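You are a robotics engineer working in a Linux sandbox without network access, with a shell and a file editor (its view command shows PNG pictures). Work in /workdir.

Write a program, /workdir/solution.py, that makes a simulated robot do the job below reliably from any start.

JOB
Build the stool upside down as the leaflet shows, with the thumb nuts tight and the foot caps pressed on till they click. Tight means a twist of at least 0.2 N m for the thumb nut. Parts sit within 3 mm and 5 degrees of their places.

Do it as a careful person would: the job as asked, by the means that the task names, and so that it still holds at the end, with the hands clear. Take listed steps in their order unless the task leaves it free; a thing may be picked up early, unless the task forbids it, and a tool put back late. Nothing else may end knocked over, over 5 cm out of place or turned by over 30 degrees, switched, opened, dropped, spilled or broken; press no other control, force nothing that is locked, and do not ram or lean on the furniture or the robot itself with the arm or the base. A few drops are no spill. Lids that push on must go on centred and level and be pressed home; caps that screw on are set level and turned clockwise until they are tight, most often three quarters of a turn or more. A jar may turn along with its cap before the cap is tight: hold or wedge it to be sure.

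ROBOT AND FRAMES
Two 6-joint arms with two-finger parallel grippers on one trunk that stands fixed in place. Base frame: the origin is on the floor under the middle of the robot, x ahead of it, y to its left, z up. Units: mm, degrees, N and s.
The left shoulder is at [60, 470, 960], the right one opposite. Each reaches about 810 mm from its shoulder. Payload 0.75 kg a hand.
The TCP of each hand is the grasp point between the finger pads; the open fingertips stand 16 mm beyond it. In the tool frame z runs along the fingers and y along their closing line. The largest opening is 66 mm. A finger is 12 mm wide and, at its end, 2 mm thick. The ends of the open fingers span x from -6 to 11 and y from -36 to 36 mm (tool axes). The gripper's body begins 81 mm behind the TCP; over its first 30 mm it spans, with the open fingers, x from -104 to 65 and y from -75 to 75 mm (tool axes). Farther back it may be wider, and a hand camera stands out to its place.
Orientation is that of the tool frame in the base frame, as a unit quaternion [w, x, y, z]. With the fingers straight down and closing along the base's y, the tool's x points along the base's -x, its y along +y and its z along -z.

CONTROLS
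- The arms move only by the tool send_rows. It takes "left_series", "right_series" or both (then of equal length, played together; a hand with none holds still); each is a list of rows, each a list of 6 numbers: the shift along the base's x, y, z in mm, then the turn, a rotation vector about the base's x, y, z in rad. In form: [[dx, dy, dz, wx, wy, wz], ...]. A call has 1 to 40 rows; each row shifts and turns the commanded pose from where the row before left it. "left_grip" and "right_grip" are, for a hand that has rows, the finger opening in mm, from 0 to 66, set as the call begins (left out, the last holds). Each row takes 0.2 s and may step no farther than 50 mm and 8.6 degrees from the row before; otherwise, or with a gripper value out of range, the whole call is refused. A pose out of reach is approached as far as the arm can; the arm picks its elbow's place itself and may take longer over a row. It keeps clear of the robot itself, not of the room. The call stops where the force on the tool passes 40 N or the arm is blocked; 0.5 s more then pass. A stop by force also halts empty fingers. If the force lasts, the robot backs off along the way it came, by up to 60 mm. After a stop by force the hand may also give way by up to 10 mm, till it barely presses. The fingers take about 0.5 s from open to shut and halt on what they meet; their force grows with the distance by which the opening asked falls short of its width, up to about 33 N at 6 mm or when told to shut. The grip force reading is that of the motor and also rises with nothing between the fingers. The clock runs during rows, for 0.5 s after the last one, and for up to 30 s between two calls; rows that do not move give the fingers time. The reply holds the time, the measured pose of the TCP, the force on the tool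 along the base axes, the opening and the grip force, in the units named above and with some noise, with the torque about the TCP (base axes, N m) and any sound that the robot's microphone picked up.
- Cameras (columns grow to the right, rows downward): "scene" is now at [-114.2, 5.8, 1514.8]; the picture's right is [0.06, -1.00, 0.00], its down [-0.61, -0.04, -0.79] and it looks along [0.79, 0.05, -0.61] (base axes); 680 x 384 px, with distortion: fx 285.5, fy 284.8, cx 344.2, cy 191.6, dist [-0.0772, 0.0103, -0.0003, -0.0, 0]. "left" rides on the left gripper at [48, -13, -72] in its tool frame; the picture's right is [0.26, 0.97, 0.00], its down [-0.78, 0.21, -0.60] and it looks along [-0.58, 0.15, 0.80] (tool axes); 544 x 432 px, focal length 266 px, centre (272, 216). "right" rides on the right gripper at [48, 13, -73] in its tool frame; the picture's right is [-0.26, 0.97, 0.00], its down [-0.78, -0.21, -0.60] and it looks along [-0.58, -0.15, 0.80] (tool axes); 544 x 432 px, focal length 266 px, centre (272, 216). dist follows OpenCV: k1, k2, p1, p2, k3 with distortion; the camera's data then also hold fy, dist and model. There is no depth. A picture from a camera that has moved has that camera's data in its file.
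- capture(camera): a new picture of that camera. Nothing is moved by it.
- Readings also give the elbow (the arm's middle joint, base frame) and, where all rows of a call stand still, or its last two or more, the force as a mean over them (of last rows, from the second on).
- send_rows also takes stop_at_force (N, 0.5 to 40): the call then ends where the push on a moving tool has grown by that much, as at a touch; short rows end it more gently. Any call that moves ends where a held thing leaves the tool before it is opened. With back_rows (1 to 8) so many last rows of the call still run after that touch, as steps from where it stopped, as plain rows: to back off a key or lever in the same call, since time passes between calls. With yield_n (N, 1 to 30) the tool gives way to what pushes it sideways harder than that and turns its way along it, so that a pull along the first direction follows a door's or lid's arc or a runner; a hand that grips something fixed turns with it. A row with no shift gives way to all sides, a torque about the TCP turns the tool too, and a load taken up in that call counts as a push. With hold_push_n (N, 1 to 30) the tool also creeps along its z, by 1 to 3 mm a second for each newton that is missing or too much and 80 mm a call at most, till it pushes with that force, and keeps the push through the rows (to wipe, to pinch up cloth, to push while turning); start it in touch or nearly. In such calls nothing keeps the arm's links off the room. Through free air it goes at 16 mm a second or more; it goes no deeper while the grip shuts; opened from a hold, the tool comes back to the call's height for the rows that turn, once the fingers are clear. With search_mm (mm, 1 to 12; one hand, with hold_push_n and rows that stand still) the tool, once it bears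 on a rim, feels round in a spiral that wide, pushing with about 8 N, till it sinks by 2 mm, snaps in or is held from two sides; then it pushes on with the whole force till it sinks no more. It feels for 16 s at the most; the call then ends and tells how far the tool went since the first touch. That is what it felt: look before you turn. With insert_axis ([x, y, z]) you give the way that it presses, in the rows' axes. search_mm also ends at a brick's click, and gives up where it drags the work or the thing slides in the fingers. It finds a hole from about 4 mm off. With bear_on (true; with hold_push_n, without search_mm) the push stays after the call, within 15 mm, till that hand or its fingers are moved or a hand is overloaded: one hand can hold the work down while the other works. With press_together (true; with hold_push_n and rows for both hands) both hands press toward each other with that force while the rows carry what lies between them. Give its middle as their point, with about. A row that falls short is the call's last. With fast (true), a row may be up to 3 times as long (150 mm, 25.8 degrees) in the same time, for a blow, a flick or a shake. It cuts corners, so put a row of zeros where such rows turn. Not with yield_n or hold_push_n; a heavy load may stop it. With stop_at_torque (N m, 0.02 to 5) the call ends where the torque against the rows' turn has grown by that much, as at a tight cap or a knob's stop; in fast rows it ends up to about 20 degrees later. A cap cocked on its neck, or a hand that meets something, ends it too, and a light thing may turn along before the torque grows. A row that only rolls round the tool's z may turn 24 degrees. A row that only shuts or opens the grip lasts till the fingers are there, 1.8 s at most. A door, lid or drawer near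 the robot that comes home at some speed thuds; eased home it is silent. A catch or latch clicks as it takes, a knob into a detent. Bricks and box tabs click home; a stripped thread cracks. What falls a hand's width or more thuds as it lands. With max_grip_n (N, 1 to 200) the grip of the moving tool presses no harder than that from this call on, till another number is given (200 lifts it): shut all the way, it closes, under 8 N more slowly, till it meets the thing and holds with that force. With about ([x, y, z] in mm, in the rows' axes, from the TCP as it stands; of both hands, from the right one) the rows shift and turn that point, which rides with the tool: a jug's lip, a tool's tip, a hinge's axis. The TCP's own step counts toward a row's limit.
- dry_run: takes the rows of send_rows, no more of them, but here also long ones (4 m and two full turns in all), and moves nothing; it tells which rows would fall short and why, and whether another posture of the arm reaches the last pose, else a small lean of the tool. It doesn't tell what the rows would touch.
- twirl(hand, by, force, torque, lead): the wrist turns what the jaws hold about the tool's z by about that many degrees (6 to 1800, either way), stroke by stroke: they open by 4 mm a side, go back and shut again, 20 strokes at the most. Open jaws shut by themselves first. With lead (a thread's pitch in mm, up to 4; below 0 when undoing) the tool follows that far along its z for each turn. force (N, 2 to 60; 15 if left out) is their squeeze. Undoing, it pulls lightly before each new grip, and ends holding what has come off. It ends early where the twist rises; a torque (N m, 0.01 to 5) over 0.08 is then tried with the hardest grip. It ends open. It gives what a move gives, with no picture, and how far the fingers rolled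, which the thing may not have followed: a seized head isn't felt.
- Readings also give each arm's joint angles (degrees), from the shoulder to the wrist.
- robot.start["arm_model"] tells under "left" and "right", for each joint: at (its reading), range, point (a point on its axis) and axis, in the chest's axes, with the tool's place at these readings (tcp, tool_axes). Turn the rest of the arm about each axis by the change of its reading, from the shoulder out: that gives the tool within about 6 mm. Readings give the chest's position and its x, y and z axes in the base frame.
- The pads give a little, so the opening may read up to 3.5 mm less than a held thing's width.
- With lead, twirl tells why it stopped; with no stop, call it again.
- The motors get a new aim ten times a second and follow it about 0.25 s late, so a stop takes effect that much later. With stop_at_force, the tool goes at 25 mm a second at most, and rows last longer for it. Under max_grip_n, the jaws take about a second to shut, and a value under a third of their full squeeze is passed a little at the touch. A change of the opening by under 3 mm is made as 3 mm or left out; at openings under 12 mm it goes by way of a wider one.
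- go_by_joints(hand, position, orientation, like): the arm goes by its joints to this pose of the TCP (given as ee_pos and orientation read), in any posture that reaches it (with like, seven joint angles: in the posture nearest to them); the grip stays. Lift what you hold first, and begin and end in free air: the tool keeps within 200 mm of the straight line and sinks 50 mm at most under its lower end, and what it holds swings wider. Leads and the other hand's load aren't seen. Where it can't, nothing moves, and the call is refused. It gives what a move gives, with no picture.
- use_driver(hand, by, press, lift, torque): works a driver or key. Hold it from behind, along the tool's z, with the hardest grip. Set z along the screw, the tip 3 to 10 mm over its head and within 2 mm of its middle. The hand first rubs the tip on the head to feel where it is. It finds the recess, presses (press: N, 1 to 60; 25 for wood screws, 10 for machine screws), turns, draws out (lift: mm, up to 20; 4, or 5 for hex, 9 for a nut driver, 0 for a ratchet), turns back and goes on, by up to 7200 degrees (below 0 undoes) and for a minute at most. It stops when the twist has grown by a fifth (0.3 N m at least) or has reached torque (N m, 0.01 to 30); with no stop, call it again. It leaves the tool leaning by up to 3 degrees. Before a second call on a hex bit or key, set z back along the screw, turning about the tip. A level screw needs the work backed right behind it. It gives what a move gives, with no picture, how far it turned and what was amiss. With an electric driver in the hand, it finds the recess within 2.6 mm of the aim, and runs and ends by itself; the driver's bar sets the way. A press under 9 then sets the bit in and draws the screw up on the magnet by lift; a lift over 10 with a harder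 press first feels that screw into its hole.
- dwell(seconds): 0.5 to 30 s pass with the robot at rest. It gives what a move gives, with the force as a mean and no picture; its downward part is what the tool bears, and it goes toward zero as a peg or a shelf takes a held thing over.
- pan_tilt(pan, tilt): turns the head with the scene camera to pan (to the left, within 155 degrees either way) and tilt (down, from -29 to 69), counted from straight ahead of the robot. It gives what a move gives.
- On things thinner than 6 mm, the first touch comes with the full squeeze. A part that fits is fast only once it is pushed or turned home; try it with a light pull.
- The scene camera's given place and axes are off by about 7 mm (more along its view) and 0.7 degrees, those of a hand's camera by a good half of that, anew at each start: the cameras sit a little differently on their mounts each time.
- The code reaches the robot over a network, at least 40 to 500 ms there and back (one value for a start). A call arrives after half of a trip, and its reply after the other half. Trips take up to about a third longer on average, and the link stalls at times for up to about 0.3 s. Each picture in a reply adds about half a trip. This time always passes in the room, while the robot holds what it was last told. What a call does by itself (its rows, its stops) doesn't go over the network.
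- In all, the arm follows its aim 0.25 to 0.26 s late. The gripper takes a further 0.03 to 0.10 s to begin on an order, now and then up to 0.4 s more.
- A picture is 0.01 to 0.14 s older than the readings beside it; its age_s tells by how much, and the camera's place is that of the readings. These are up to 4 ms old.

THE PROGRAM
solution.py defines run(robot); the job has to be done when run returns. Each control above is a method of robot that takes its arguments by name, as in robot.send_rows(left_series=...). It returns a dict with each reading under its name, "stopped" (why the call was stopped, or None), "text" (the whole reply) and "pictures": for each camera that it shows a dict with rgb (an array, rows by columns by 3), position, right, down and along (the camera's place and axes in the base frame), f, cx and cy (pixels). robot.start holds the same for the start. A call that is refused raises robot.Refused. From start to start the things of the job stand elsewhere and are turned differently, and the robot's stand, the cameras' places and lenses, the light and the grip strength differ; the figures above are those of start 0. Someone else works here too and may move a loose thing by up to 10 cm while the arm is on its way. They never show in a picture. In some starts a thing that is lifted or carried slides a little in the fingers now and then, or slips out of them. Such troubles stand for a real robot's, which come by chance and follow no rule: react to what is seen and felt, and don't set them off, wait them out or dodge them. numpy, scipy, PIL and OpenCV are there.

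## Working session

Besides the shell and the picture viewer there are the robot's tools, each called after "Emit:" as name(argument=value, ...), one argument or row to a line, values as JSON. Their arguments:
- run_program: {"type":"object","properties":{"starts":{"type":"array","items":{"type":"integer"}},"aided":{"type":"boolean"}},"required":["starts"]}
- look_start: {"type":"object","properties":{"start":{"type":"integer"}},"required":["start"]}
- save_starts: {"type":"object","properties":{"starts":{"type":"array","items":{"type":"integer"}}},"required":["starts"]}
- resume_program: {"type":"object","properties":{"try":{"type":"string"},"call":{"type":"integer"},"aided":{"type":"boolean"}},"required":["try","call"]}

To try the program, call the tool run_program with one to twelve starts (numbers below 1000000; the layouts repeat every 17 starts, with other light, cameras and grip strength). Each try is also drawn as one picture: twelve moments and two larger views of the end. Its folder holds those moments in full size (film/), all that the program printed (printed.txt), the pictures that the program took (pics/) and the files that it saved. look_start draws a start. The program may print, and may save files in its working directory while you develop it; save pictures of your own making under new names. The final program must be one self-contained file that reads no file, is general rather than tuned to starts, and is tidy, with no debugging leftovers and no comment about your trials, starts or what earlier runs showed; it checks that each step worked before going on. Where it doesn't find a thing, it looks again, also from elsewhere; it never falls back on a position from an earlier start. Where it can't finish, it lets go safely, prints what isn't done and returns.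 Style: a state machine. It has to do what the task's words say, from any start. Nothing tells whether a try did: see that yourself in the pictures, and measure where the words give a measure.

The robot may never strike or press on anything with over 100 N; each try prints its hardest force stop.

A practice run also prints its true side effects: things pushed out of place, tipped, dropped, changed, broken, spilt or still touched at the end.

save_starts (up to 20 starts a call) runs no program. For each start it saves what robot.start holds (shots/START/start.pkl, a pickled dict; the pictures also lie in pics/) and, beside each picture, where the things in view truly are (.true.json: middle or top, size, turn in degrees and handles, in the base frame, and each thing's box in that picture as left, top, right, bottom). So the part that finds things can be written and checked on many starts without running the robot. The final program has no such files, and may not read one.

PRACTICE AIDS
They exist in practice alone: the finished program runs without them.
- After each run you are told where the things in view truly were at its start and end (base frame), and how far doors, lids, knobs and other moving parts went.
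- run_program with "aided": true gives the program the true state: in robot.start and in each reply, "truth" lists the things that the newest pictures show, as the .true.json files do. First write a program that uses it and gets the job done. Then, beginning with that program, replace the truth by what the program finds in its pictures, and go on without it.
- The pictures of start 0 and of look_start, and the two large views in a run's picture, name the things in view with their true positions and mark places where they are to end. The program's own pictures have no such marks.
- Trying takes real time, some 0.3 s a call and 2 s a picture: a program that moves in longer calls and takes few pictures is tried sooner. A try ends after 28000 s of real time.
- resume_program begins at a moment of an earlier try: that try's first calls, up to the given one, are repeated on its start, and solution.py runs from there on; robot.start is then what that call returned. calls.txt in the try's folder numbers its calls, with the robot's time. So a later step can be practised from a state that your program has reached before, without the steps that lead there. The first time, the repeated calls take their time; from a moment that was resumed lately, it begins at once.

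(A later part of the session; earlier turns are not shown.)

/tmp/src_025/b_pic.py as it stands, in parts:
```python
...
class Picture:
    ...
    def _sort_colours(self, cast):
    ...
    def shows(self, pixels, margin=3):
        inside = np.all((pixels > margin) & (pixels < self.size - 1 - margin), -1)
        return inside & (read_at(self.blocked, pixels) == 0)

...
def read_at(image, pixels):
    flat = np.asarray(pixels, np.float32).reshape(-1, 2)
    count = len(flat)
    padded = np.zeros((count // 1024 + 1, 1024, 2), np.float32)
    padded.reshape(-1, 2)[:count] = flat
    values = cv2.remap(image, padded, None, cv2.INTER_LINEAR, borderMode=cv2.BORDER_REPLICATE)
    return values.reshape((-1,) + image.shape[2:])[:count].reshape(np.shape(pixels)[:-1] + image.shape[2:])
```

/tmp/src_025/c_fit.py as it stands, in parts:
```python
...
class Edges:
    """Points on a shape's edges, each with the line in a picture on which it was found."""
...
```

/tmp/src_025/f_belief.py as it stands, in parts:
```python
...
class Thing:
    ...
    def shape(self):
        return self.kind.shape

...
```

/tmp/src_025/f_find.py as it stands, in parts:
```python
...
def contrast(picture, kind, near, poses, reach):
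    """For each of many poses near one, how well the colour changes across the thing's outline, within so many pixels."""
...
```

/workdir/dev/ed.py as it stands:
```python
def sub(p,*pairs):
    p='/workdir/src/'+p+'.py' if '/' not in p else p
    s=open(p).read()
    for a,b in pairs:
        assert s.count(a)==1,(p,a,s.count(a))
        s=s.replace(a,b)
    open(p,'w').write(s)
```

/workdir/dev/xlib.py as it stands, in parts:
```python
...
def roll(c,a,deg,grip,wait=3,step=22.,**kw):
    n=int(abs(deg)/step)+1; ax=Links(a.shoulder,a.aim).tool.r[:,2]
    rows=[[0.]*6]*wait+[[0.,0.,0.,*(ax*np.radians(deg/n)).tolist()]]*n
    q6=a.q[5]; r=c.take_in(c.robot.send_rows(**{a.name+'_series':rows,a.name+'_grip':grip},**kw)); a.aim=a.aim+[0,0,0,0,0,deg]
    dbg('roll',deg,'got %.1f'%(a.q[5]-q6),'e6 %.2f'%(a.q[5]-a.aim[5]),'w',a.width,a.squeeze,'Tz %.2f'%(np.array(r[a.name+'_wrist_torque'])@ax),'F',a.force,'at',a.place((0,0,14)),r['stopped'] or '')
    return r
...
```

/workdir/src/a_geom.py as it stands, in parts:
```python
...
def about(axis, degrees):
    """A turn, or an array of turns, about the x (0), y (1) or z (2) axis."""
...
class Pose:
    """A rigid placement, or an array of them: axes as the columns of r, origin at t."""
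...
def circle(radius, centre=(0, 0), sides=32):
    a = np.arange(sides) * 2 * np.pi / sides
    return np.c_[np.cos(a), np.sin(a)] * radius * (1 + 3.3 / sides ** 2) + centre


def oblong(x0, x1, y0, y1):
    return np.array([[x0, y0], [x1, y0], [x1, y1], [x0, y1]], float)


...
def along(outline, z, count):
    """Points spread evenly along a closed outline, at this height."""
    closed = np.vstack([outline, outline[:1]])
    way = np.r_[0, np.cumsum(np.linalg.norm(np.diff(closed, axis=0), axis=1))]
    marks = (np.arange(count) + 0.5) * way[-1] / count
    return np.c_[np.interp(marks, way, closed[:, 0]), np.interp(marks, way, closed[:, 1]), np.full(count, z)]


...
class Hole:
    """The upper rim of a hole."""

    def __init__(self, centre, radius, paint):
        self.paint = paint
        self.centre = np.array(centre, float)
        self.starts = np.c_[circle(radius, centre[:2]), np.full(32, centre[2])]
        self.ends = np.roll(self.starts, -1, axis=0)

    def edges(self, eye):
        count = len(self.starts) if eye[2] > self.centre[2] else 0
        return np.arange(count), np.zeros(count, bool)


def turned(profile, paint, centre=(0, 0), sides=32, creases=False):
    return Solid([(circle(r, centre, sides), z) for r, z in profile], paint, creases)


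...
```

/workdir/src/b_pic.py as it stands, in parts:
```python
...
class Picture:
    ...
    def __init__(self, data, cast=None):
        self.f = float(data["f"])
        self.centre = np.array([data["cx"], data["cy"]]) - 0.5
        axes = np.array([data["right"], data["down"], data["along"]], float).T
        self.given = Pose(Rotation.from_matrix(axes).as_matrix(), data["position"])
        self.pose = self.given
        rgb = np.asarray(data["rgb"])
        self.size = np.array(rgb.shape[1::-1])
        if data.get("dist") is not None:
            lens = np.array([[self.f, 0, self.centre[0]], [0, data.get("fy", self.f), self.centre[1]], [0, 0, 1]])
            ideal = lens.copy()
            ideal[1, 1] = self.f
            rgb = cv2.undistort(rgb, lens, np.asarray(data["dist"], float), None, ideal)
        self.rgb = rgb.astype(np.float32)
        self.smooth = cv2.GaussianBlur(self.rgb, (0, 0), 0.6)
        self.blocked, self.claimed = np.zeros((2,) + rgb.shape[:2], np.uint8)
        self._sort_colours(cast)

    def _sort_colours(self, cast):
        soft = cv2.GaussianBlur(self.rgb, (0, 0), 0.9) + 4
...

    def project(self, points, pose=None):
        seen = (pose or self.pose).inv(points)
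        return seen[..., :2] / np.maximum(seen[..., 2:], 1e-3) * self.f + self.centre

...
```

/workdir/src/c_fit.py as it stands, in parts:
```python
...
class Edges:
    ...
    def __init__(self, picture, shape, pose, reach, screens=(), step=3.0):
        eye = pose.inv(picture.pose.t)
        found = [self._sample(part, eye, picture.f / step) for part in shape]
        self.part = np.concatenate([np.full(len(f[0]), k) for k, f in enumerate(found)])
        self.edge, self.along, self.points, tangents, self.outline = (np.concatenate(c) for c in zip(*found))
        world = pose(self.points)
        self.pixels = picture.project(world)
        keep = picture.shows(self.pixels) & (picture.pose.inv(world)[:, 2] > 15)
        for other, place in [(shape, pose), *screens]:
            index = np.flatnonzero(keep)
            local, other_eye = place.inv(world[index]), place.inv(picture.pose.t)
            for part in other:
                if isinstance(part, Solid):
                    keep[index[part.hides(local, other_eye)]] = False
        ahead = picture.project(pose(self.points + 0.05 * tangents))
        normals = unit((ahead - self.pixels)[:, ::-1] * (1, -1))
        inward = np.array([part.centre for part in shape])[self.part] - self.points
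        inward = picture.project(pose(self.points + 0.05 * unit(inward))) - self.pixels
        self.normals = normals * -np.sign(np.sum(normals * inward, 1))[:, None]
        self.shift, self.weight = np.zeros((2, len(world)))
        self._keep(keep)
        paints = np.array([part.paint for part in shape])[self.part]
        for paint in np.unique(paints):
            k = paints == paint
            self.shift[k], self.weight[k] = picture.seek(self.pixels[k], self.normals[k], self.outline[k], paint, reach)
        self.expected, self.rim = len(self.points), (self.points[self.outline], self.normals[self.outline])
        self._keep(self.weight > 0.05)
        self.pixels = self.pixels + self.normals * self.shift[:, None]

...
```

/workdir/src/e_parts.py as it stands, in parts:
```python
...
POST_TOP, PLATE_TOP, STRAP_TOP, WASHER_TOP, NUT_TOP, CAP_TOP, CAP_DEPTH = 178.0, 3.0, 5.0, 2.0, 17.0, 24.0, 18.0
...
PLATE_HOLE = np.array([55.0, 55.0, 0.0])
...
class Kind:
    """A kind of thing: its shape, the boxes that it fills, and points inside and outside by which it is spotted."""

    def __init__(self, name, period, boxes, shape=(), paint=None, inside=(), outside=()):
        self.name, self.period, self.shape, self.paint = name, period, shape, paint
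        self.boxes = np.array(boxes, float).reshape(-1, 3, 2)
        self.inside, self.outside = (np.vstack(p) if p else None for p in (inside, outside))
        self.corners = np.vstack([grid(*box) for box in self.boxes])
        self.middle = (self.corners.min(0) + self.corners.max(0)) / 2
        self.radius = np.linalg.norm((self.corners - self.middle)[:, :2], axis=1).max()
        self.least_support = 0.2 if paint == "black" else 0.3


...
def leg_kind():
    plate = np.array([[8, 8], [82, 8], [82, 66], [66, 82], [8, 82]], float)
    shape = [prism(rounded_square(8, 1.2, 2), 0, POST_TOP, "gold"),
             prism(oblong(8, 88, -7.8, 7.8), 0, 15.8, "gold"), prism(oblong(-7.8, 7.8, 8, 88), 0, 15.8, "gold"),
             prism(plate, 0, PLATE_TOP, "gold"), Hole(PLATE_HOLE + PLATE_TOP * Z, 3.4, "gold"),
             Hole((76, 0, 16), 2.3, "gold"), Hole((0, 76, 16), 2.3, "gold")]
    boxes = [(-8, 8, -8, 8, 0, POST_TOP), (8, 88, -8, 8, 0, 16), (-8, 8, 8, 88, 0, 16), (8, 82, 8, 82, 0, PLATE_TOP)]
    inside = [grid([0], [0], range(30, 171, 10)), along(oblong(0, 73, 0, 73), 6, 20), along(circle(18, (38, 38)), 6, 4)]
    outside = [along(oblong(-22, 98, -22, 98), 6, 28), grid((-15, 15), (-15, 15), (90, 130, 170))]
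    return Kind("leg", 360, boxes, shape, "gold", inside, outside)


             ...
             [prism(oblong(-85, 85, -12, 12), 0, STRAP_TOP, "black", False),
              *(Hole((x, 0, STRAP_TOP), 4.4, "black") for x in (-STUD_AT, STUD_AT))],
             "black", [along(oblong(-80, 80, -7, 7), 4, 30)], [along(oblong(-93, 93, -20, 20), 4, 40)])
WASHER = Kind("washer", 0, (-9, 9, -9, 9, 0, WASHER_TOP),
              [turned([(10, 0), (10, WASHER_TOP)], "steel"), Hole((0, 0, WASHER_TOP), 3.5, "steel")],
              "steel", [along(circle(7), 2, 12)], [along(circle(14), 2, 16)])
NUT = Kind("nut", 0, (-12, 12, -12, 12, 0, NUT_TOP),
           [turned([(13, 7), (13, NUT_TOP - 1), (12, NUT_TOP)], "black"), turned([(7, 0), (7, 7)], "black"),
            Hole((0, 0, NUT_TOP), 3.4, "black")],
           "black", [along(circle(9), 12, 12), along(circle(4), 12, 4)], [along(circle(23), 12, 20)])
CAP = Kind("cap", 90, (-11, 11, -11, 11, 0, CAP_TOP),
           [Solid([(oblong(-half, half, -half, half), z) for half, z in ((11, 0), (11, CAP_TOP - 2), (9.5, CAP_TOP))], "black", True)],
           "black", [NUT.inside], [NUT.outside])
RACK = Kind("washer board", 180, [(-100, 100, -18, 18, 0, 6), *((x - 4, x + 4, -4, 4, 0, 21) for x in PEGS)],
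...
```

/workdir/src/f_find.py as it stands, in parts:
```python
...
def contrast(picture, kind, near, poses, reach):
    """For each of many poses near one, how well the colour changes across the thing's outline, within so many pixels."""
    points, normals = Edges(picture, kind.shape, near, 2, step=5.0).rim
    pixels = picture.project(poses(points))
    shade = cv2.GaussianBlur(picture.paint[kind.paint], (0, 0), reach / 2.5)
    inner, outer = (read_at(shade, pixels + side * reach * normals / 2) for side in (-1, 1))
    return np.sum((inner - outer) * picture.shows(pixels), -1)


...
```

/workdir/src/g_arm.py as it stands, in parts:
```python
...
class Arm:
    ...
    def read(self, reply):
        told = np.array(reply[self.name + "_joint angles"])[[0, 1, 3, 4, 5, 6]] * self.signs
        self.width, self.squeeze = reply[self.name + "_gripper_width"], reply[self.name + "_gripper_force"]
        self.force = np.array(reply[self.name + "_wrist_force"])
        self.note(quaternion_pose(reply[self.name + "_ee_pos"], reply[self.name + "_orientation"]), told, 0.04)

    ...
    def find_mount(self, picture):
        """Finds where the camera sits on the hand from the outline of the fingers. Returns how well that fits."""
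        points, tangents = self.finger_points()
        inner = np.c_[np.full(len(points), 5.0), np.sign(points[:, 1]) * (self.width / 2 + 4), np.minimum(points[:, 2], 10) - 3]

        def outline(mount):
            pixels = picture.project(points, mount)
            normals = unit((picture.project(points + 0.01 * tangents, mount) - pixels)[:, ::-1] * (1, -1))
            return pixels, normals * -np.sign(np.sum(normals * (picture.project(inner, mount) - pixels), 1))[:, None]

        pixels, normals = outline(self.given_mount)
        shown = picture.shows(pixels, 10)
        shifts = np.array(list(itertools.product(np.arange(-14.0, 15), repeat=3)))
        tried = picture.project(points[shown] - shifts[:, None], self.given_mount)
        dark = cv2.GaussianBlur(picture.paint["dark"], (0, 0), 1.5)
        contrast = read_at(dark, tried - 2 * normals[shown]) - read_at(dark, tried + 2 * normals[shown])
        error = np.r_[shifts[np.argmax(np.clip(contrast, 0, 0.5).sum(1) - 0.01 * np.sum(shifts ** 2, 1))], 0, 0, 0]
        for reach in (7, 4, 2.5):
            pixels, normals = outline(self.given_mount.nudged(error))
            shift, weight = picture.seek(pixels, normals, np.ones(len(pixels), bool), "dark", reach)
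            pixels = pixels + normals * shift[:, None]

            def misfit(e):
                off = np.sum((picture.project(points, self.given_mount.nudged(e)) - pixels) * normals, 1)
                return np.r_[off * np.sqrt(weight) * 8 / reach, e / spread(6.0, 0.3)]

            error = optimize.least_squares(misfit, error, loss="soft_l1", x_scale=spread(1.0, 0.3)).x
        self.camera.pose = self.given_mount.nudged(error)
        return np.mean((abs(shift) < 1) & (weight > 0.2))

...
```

```bash
cd /workdir; rm /tmp/nutviews.pkl; rm -rf /tmp/src_027; cp -r src /tmp/src_027
cat dev/ed.py; cat dev/models.py | head -20; cat > /tmp/e1.py <<'E'
exec(open('/workdir/dev/ed.py').read())
sub('a_geom',('''    """The upper rim of a hole."""

    def __init__(self, centre, radius, paint):
        self.paint = paint
        self.centre = np.array(centre, float)
        self.starts = np.c_[circle(radius, centre[:2]), np.full(32, centre[2])]
        self.ends = np.roll(self.starts, -1, axis=0)

    def edges(self, eye):
        count = len(self.starts) if eye[2] > self.centre[2] else 0
''','''    """The rim of a hole in a face that looks up, or down."""

    def __init__(self, outline, z, paint, facing=1):
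        self.paint, self.facing = paint, facing
        self.starts = np.c_[outline, np.full(len(outline), z)]
        self.ends, self.centre = np.roll(self.starts, -1, axis=0), self.starts.mean(0)

    def edges(self, eye):
        count = len(self.starts) if (eye[2] - self.centre[2]) * self.facing > 0 else 0
'''))
sub('e_parts',('''    """A kind of thing: its shape, the boxes that it fills, and points inside and outside by which it is spotted."""

    def __init__(self, name, period, boxes, shape=(), paint=None, inside=(), outside=()):
''','''    """A kind of thing: its shape, the boxes that it fills, points inside and outside by which it is spotted,
    and the ways it can come to lie after a fall (leans, each with the span of its headings)."""

    def __init__(self, name, period, boxes, shape=(), paint=None, inside=(), outside=(), leans=()):
'''),
('''        self.least_support =''','''        self.stances = [about(2, yaw) @ about(1, lean) for lean, span in leans for yaw in range(0, span, 15)]
        self.least_support ='''),
('''Hole(PLATE_HOLE + PLATE_TOP * Z, 3.4, "gold"),
             Hole((76, 0, 16), 2.3, "gold"), Hole((0, 76, 16), 2.3, "gold")]''','''Hole(circle(3.4, PLATE_HOLE[:2]), PLATE_TOP, "gold"),
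             Hole(circle(2.3, (76, 0)), 16, "gold"), Hole(circle(2.3, (0, 76)), 16, "gold")]'''),
('Hole((x, 0, STRAP_TOP), 4.4, "black")','Hole(circle(4.4, (x, 0)), STRAP_TOP, "black")'),
('''Hole((0, 0, WASHER_TOP), 3.5, "steel")],
              "steel", [along(circle(7), 2, 12)], [along(circle(14), 2, 16)])''','''Hole(circle(3.5), WASHER_TOP, "steel"), Hole(circle(3.5), 0, "steel", -1)],
              "steel", [along(circle(7), 2, 12)], [along(circle(14), 2, 16)], ((0, 1), (20, 360), (55, 360), (90, 180)))'''),
('''           [turned([(13, 7), (13, NUT_TOP - 1), (12, NUT_TOP)], "black"), turned([(7, 0), (7, 7)], "black"),
            Hole((0, 0, NUT_TOP), 3.4, "black")],
           "black", [along(circle(9), 12, 12), along(circle(4), 12, 4)], [along(circle(23), 12, 20)])''',
'''           [turned([(12, 5), (12.9, 6), (12.9, NUT_TOP - 1), (12, NUT_TOP)], "black"), turned([(7.5, 0), (7.5, 5)], "black"),
            Hole(circle(3.45), NUT_TOP, "black"), Hole(circle(3.45), 0, "black", -1)],
           "black", [along(circle(9), 12, 12), along(circle(4), 12, 4)], [along(circle(23), 12, 20)],
           ((0, 1), (15, 360), (42, 360), (90, 360), (135, 360), (165, 360), (180, 1)))'''),
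('''(9.5, CAP_TOP))], "black", True)],
           "black", [NUT.inside], [NUT.outside])''','''(9.5, CAP_TOP))], "black", True),
            Hole(oblong(-8.5, 8.5, -8.5, 8.5), 0, "black", -1)],
           "black", [NUT.inside], [NUT.outside], ((0, 90), (90, 360), (180, 90)))'''))
sub('b_pic',('''        self._sort_colours(cast)

''','''        self.blurred = {}
        self._sort_colours(cast)

'''),
('''    def project(self''','''    def shade(self, paint, blur):
        if (paint, blur) not in self.blurred:
            self.blurred[paint, blur] = cv2.GaussianBlur(self.paint[paint], (0, 0), blur)
        return self.blurred[paint, blur]

    def project(self'''))
sub('g_arm',('dark = cv2.GaussianBlur(picture.paint["dark"], (0, 0), 1.5)','dark = picture.shade("dark", 1.5)'))
sub('c_fit',('''        self.expected, self.rim = len(self.points), (self.points[self.outline], self.normals[self.outline])
''','''        self.expected = len(self.points)
        self.rims = [(paint, self.points[k], self.normals[k]) for paint in np.unique(paints) for k in [self.outline & (paints == paint)]]
'''))
sub('f_find',('''    points, normals = Edges(picture, kind.shape, near, 2, step=5.0).rim
    pixels = picture.project(poses(points))
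    shade = cv2.GaussianBlur(picture.paint[kind.paint], (0, 0), reach / 2.5)
    inner, outer = (read_at(shade, pixels + side * reach * normals / 2) for side in (-1, 1))
    return np.sum((inner - outer) * picture.shows(pixels), -1)
''','''    total = np.zeros(poses.t.shape[:-1])
    for paint, points, normals in Edges(picture, kind.shape, near, 2, step=5.0).rims:
        pixels = picture.project(poses(points))
        inner, outer = (read_at(picture.shade(paint, reach / 2.5), pixels + side * reach * normals / 2) for side in (-1, 1))
        total += np.sum((inner - outer) * picture.shows(pixels), -1)
    return total


def hunt(picture, things, moves, low, high):
    """Of the moves made from numbers between these bounds, the one after which the things' outlines suit the picture best."""
    dice, found = np.random.default_rng(0), Pose()
    tries = dice.uniform(low, high, (3000, len(low)))
    for reach in (9, 6, 4, 2.5):
        moved = moves(tries)
        best = np.argsort(-sum(contrast(picture, t.kind, found * t.place, moved * t.place, reach) for t in things))[:int(8 * reach)]
        found = moved[best[0]]
        tries = np.clip(dice.normal(tries[dice.choice(best, 1500)], reach * np.subtract(high, low) / 200), low, high)
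    return found
'''))
E
python3 /tmp/e1.py; grep -n "Hole(" dev/*.py | head
```

```text
def sub(p,*pairs):
    p='/workdir/src/'+p+'.py' if '/' not in p else p
    s=open(p).read()
    for a,b in pairs:
        assert s.count(a)==1,(p,a,s.count(a))
        s=s.replace(a,b)
    open(p,'w').write(s)
D0=dict(seat_half=150,seat_h=22,seat_r=12,seat_bev=1.5,stud_x=71,stud_y=71,stud_r=3,stud_top=42,stud_ch=0.7,pin_a=126,pin_b=50,pin_r=2,pin_top=32,pin_cone=3,pin_tip=0.8,
        tube=16,rail=88,rail_h=16,post=178,plate=82,plate_t=3,plate_cut=14,hole=55,hole_r=3.5,pinh=76,pinh_r=2.5,
        st_l=85,st_w=12,st_t=5,st_hole=71,st_hr=4.5,cap_w=11,cap_h=24,cap_b=1.0,nut_r=13,nut_h=17,nut_boss=7,nut_bh=7,nut_b=1.,nut_hr=3.5,w_r=10,w_t=2,w_hr=3.5,f=266.1)
def seat_model(d):
    h,r,b,H=d['seat_half'],d['seat_r'],d['seat_bev'],d['seat_h']
    m=[Solid([(rounded_square(h-b,r-b),0),(rounded_square(h,r),b),(rounded_square(h,r),H-b),(rounded_square(h-b,r-b),H)],'wood')]
    for sx,sy in itertools.product((1,-1),(1,-1)):
        m.append(turned([(d['stud_r'],H),(d['stud_r'],d['stud_top']-d['stud_ch']),(d['stud_r']-d['stud_ch'],d['stud_top'])],'steel',(sx*d['stud_x'],sy*d['stud_y']),16))
        for a,bb in((d['pin_a'],d['pin_b']),(d['pin_b'],d['pin_a'])):
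            m.append(turned([(d['pin_r'],H),(d['pin_r'],d['pin_top']-d['pin_cone']),(d['pin_tip'],d['pin_top'])],'steel',(sx*a,sy*bb),12))
    return m
def leg_model(d):
    t=d['tube']/2;L=d['rail'];P=d['plate'];c=d['plate_cut']
    return [prism(oblong(-t,t,-t,t),0,d['post'],'gold'),prism(oblong(t,L,-t,t),0,d['rail_h'],'gold'),prism(oblong(-t,t,t,L),0,d['rail_h'],'gold'),
        prism(np.array([[t,t],[P,t],[P,P-c],[P-c,P],[t,P]]),0,d['plate_t'],'gold',False),
        Hole((d['hole'],d['hole'],d['plate_t']),d['hole_r'],'gold'),Hole((d['pinh'],0,d['rail_h']),d['pinh_r'],'gold'),Hole((0,d['pinh'],d['rail_h']),d['pinh_r'],'gold')]
def strap_model(d): return [prism(oblong(-d['st_l'],d['st_l'],-d['st_w'],d['st_w']),0,d['st_t'],'black',False)]+[Hole((s*d['st_hole'],0,d['st_t']),d['st_hr'],'black') for s in(1,-1)]
def cap_model(d):
    w,b=d['cap_w'],d['cap_b']; return [Solid([(oblong(-w,w,-w,w),0),(oblong(-w,w,-w,w),d['cap_h']-b),(oblong(b-w,w-b,b-w,w-b),d['cap_h'])],'black')]
def nut_model(d): return [turned([(d['nut_r'],d['nut_bh']),(d['nut_r'],d['nut_h']-d['nut_b']),(d['nut_r']-d['nut_b'],d['nut_h'])],'black'),turned([(d['nut_boss'],0),(d['nut_boss'],d['nut_bh'])],'black'),Hole((0,0,d['nut_h']),d['nut_hr'],'black')]
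dev/models.py:16:        Hole((d['hole'],d['hole'],d['plate_t']),d['hole_r'],'gold'),Hole((d['pinh'],0,d['rail_h']),d['pinh_r'],'gold'),Hole((0,d['pinh'],d['rail_h']),d['pinh_r'],'gold')]
dev/models.py:17:def strap_model(d): return [prism(oblong(-d['st_l'],d['st_l'],-d['st_w'],d['st_w']),0,d['st_t'],'black',False)]+[Hole((s*d['st_hole'],0,d['st_t']),d['st_hr'],'black') for s in(1,-1)]
dev/models.py:20:def nut_model(d): return [turned([(d['nut_r'],d['nut_bh']),(d['nut_r'],d['nut_h']-d['nut_b']),(d['nut_r']-d['nut_b'],d['nut_h'])],'black'),turned([(d['nut_boss'],0),(d['nut_boss'],d['nut_bh'])],'black'),Hole((0,0,d['nut_h']),d['nut_hr'],'black')]
dev/models.py:21:def washer_model(d): return [turned([(d['w_r'],0),(d['w_r'],d['w_t'])],'steel'),Hole((0,0,d['w_t']),d['w_hr'],'steel')]
dev/n3.py:5:    k=Kind('nut',0,NUT.boxes,[turned([(R-c0,z0),(R,z0+c0),(R,top-c1),(R-c1,top)],'black'),turned([(rc,0),(rc,z0)],'black'),Hole((0,0,zh),rh,'black')],'black')
dev/n5.py:4:    return Kind('nut',0,NUT.boxes,[turned([(R-c0,z0),(R,z0+c0),(R,top-c1),(R-c1,top)],'black',creases=True),turned([(rc,0),(rc,z0)],'black',creases=True),Hole((0,0,zh),rh,'black')],'black')
```

```bash
cd /workdir; wc -l src/*
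```

```text
   203 src/a_geom.py
   113 src/b_pic.py
    74 src/c_fit.py
    81 src/d_kin.py
    75 src/e_parts.py
   142 src/f_belief.py
   133 src/f_find.py
   239 src/g_arm.py
   228 src/h_world.py
   157 src/i_room.py
   233 src/j_cell.py
   303 src/k_plan.py
   528 src/l_job.py
  2509 total
```

```bash
cd /workdir; cat src/h_world.py
```

```text
# ---------------------------------------------------------------- the things on the table

STOCK = {SEAT: 1, RACK: 1, LEG: 4, STRAP: 2, NUT: 4, CAP: 4, WASHER: 4}
WORK_AREA = np.array([215.0, 950, -720, 720])
RESTING, ASKEW = spread((5, 5, 0.15), 0.1, 4), spread((5, 5, 4), 5, 5)


def overlap(area, centre, reach):
    return np.clip(np.repeat(centre[:2], 2) + reach * np.array([-1, 1, -1, 1]), np.repeat(area[::2], 2), np.repeat(area[1::2], 2))


class World:
    """Keeps track of the things from picture to picture."""

    def __init__(self):
        self.belief = Belief()
        self.table = Thing(Pose(None, (0, 0, TABLE_Z)))
        self.belief.add(self.table, spread((0, 0, 3), 0))
        self.things, self.outline, self.grain = [], None, 0.0

    @property
    def seat(self):
        return next(iter(self.of(SEAT)), None)

    def of(self, kind):
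        return [t for t in self.things if t.kind is kind]

    def short_of(self):
        return [kind for kind, count in STOCK.items() if len(self.of(kind)) < count]

    def add(self, kind, place, sigmas):
        thing = Thing(place, None, kind)
        self.belief.add(thing, np.zeros(6))
        self.things.append(thing)
        self.lay(thing, place, sigmas)
        return thing

    def lay(self, thing, place, sigmas):
        bearer = self.seat if thing.kind is not SEAT and self.over_seat(place(thing.kind.middle)) else self.table
        self.belief.hand_over(thing, bearer, bearer.place.inv * place, sigmas)

    def forget(self, thing):
        self.things = [t for t in self.things if t is not thing and t.bearer is not thing]

    def over_seat(self, point):
        return self.seat is not None and abs(self.seat.place.inv(point)[:2]).max() < SEAT_HALF

    def inside_table(self, point):
        return cv2.pointPolygonTest(self.outline, tuple(point[:2].tolist()), True)

    def lies_flat(self, thing):
        """Whether it lies on a surface, not on a peg."""
        return thing.bearer is not self.table or thing.pose.t[2] < PEG_TOP / 2

    def ground(self, kind, point):
        """How high above the table a thing of this kind lies at this point."""
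        if kind is not SEAT and self.over_seat(point):
            return SEAT_TOP
        if kind is WASHER and any(np.all(abs(t.place.inv(point)[:2]) < (100, 18)) for t in self.of(RACK)):
            return PEG_TOP
        if kind is STRAP and (len(self.of(REST)) < 2 or any(np.linalg.norm((t.place.t - point)[:2]) < 35 for t in self.of(REST))):
            return REST_TOP
        return 0.0

    def in_view(self, picture, thing):
        """The share of the thing that nothing hides."""
        points = thing.place(thing.kind.inside)
        shown = picture.shows(picture.project(points))
        for other in self.things:
            if other is not thing:
                for part in other.shape[:4]:
                    if isinstance(part, Solid):
                        shown &= ~part.hides(other.place.inv(points), other.place.inv(picture.pose.t))
        return shown.mean()

    def study(self, picture, camera, reach):
        """Learns from a picture where the things within reach are, and which have gone or come. Returns their support."""
        near = [t for t in self.things if t.shape and np.linalg.norm(t.place.t - picture.pose.t) < reach + 150 * (t.kind is SEAT)]
        near = [t for t in near if picture.shows(picture.project(t.place(t.kind.inside)), -40).any()]
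        self._take_bearings(picture, camera, near)
        support = self.belief.fit(picture, camera, near, near)
        sure = any(s >= t.kind.least_support for t, s in support.items()) or self._doubt(camera) < 1.0
        if sure:
            anew = [t for t in near if t.loose and self._review(picture, t, support.get(t))]
            anew += self._discover(picture, reach)
            support.update(self.belief.fit(picture, camera, anew, near + anew))
        if support.get(self.seat, 0) > SEAT.least_support and not any(t.bearer is self.seat for t in self.of(LEG)):
            self.grain += grain(picture, self.seat.place)
        return support

    def find_in_hand(self, picture, arm, play, support):
        """Looks for a held thing where it may have slid or swung in the fingers. Returns its support."""
        thing, dice = arm.held, np.random.default_rng(0)
        axes = np.array([thing.pose.r[:, 2], unit(np.cross(Y, thing.pose.r[:, 2])), Y])
        low, high = np.array([(-play[0], -play[1], -5, -25), (4, play[1], 5, 25)])
        tries = dice.uniform(low, high, (3000, 4))
        for reach in (9, 6, 4, 2.5):
            swings = Pose(turn(np.radians(tries[:, 2:] @ axes[1:])), GRIP) * Pose(None, -GRIP)
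            places = arm.place * swings * thing.pose.shifted(tries[:, :2] @ axes[:2])
            best = np.argsort(-contrast(picture, thing.kind, thing.place if reach > 6 else place, places, reach))[:int(8 * reach)]
            place = places[best[0]]
            tries = dice.normal(tries[dice.choice(best, 1500)], reach * (high - low) / 200)
        place, better, _ = fit_alone(picture, thing.kind, place, spread(3, 3))
        dbg("  in hand", "%.2f -> %.2f" % (support, better), D((arm.place.inv * place).minus(thing.pose)))  #DBG
        if better < max(support + 0.15, 0.53):
            return support
        self.belief.hand_over(thing, arm, arm.place.inv * place, spread(1.5, 1.5), GRIP)
        return self.belief.fit(picture, arm.camera, [thing], [thing]).get(thing, 0.0)

    def _doubt(self, camera):
        """By how many degrees the camera may be turned from where it is thought to look."""
        rates = camera.rates(camera.place.t, len(self.belief.cov))[3:]
        return math.degrees(np.sqrt(np.trace(rates @ self.belief.cov @ rates.T)))

    def _take_bearings(self, picture, camera, things):
        doubt, marks = self._doubt(camera), [t for t in things if t.kind in (SEAT, LEG, STRAP, RACK) and t.loose]
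        if doubt > 1.8 and marks:
            found, likely = coarse_turn(picture, marks, min(2.2 * doubt, 14))
            dbg("  bearings", "%.1f" % doubt, np.degrees(found), likely)  #DBG
            if likely:
                self.belief.observe(camera.rates(camera.place.t, len(self.belief.cov))[3:], found, np.radians([1.0] * 3))
                picture.pose = camera.place

    def _review(self, picture, thing, support):
        """Looks for a thing that the picture does not bear out. Tells whether it was found elsewhere."""
        if thing not in self.things or self.in_view(picture, thing) < (0.25 if thing.kind is SEAT else 0.6):
            return False
        others = [t for t in self.things if t is not thing and t.bearer is not thing and t.kind not in (SEAT, RACK, REST)]
        claim(picture, others)
        suits = likeness(picture, thing.kind, thing.place) / picture.shows(picture.project(thing.place(thing.kind.inside))).mean()
        support = support or 0.0
        fair = support >= thing.kind.least_support and (suits > 0.3 or thing.kind is SEAT)
        if fair and (support > 0.5 or thing.kind is SEAT):
            return self._sort_again(picture, thing, others)
        area = overlap(WORK_AREA, thing.place.t, 25 if fair else 130)
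        for kind, place, sigmas, better in self._sightings(picture, thing.kind, area, others):
            if better > (support + 0.12) * fair and (kind is thing.kind or np.linalg.norm(place.t - thing.place.t) < 12):
                turned_by = wrap(place.yaw - thing.place.yaw, kind.period) if kind.period else 0
                dbg("  found again", thing.kind.name, thing.place.t, "->", kind.name, place.t, "%.0f" % turned_by, support, "%.2f %.2f" % (suits, better))  #DBG
                thing.kind = kind
                self.lay(thing, Pose.flat(*place.t, thing.place.yaw + turned_by), sigmas)
                return True
        if suits < 0.25 and not fair and thing.kind is not SEAT:
            dbg("  gone", thing.kind.name, thing.place.t, support, "%.2f" % suits)  #DBG
            self.forget(thing)
        return False

    def _sort_again(self, picture, thing, others):
        """Tells nut from cap anew when this is the clearest view of it yet."""
        clarity = self._clarity(picture, thing.place)
        if thing.kind not in (NUT, CAP) or clarity < 1.1 * thing.clarity or self.in_view(picture, thing) < 1:
            return False
        thing.clarity = clarity
        kind, place, _ = self._nut_or_cap(picture, thing.place, others)
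        if kind is thing.kind and (kind is NUT or abs(wrap(place.yaw - thing.place.yaw, 90)) < 8):
            return False
        dbg("  sorted again", thing.kind.name, "->", kind.name, place.t)  #DBG
        thing.kind = kind
        self.lay(thing, place, RESTING)
        return True

    @staticmethod
    def _clarity(picture, place):
        sight = picture.pose.t - place.t
        return picture.f * sight[2] / (sight @ sight)

    @staticmethod
    def _nut_or_cap(picture, place, others):
        screens = [(t.shape, t.place) for t in others if np.linalg.norm(t.place.t - place.t) < 250]
        nut = fit_alone(picture, NUT, place, spread((5, 5, 0), 0), screens)
        caps = [fit_alone(picture, CAP, Pose.flat(*place.t, place.yaw + yaw), spread((5, 5, 0), 0, 15), screens) for yaw in (0, 30, 60)]
        cap = max(caps, key=lambda fit: fit[2])
        dbg("  nut/cap", place.t, "clar %.2f hole %.2f nut %.2f %.2f cap %.2f %.2f" % (World._clarity(picture, place), hole_depth(picture, nut[0]), *nut[1:], *cap[1:]))  #DBG
        return (NUT, *nut[:2]) if hole_depth(picture, nut[0]) + nut[2] - cap[2] > 0.08 else (CAP, *cap[:2])

    def _sightings(self, picture, kind, area, others):
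        """Things of this kind that the picture shows in the area, besides the others: kind, place, spread and support."""
        levels = {0.0, self.ground(kind, np.r_[area[::2], 0]), *(self.ground(kind, t.place.t) for t in self.things)}
        hits = [p for level in levels for p in spot(picture, kind, area, self.table.place.t[2] + level, 0.4 if kind is SEAT else 0.55)[:12]
                if self.ground(kind, p.t) == level and self.inside_table(p(kind.middle)) > 8]
        screens = [(t.shape, t.place) for t in others]
        for place in sorted(hits, key=lambda p: -likeness(picture, kind, p)):
            if likeness(picture, kind, place) < (0.4 if kind is SEAT else 0.55):
                continue
            sort = kind
            if kind in (NUT, CAP):
                sort, place, support = self._nut_or_cap(picture, place, others)
            else:
                starts = [place * Pose.flat(*kind.middle, yaw) * Pose(None, -kind.middle) for yaw in ((0, 90, 180, 270) if kind is LEG else (0,))]
                place, support, _ = max((fit_alone(picture, kind, p, spread((5, 5, 0), 0, 8), screens) for p in starts), key=lambda fit: fit[2])
            dbg("  sighting", sort.name, place.t, "sup %.2f like %.2f shine %.2f" % (support, likeness(picture, kind, place), shine(picture, kind, place)))  #DBG
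            if kind is SEAT or (support > 0.45 and self._shade_suits(picture, kind, place)):
                yield sort, place, ASKEW if kind is not SEAT and self.over_seat(place.t) else RESTING, support

    @staticmethod
    def _shade_suits(picture, kind, place):
        return {"black": shine(picture, kind, place) < -0.15, "steel": shine(picture, kind, place) > -0.2}.get(kind.paint, True)

    def _discover(self, picture, reach):
        """Adds the things that the picture shows and that are still wanting."""
        found, area = [], overlap(WORK_AREA, picture.pose.t, reach)
        for kind in dict.fromkeys(NUT if kind is CAP else kind for kind in self.short_of()):
            if kind in (WASHER, NUT) and picture.pose.t[2] > 1300:
                continue
            others = [t for t in self.things if t.kind not in (SEAT, RACK, REST)]
            claim(picture, others)
            for sort, place, sigmas, support in self._sightings(picture, kind, area, others):
                if np.linalg.norm(place.t - picture.pose.t) > reach:
                    continue
                thing = self.add(sort, place, sigmas)
                dbg("  new", sort.name, place.t, "%.0f" % place.yaw, "%.2f" % support)  #DBG
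                thing.clarity = self._clarity(picture, place)
                if sort is STRAP and len(self.of(REST)) < 2:
                    self.add(REST, place.shifted(-REST_TOP * Z), np.zeros(6))
                found.append(thing)
                others.append(thing)
                claim(picture, others)
                if kind is not NUT and kind not in self.short_of():
                    break
        return found

    def chart(self, picture):
        """Takes the table's outline and the leaflet's place from a picture of the whole table."""
        self.outline = table_outline(picture)
        for place in spot(picture, LEAFLET, (450, 1000, -500, 500), TABLE_Z, 0.7)[:1]:
            self.add(LEAFLET, place, np.zeros(6))
```

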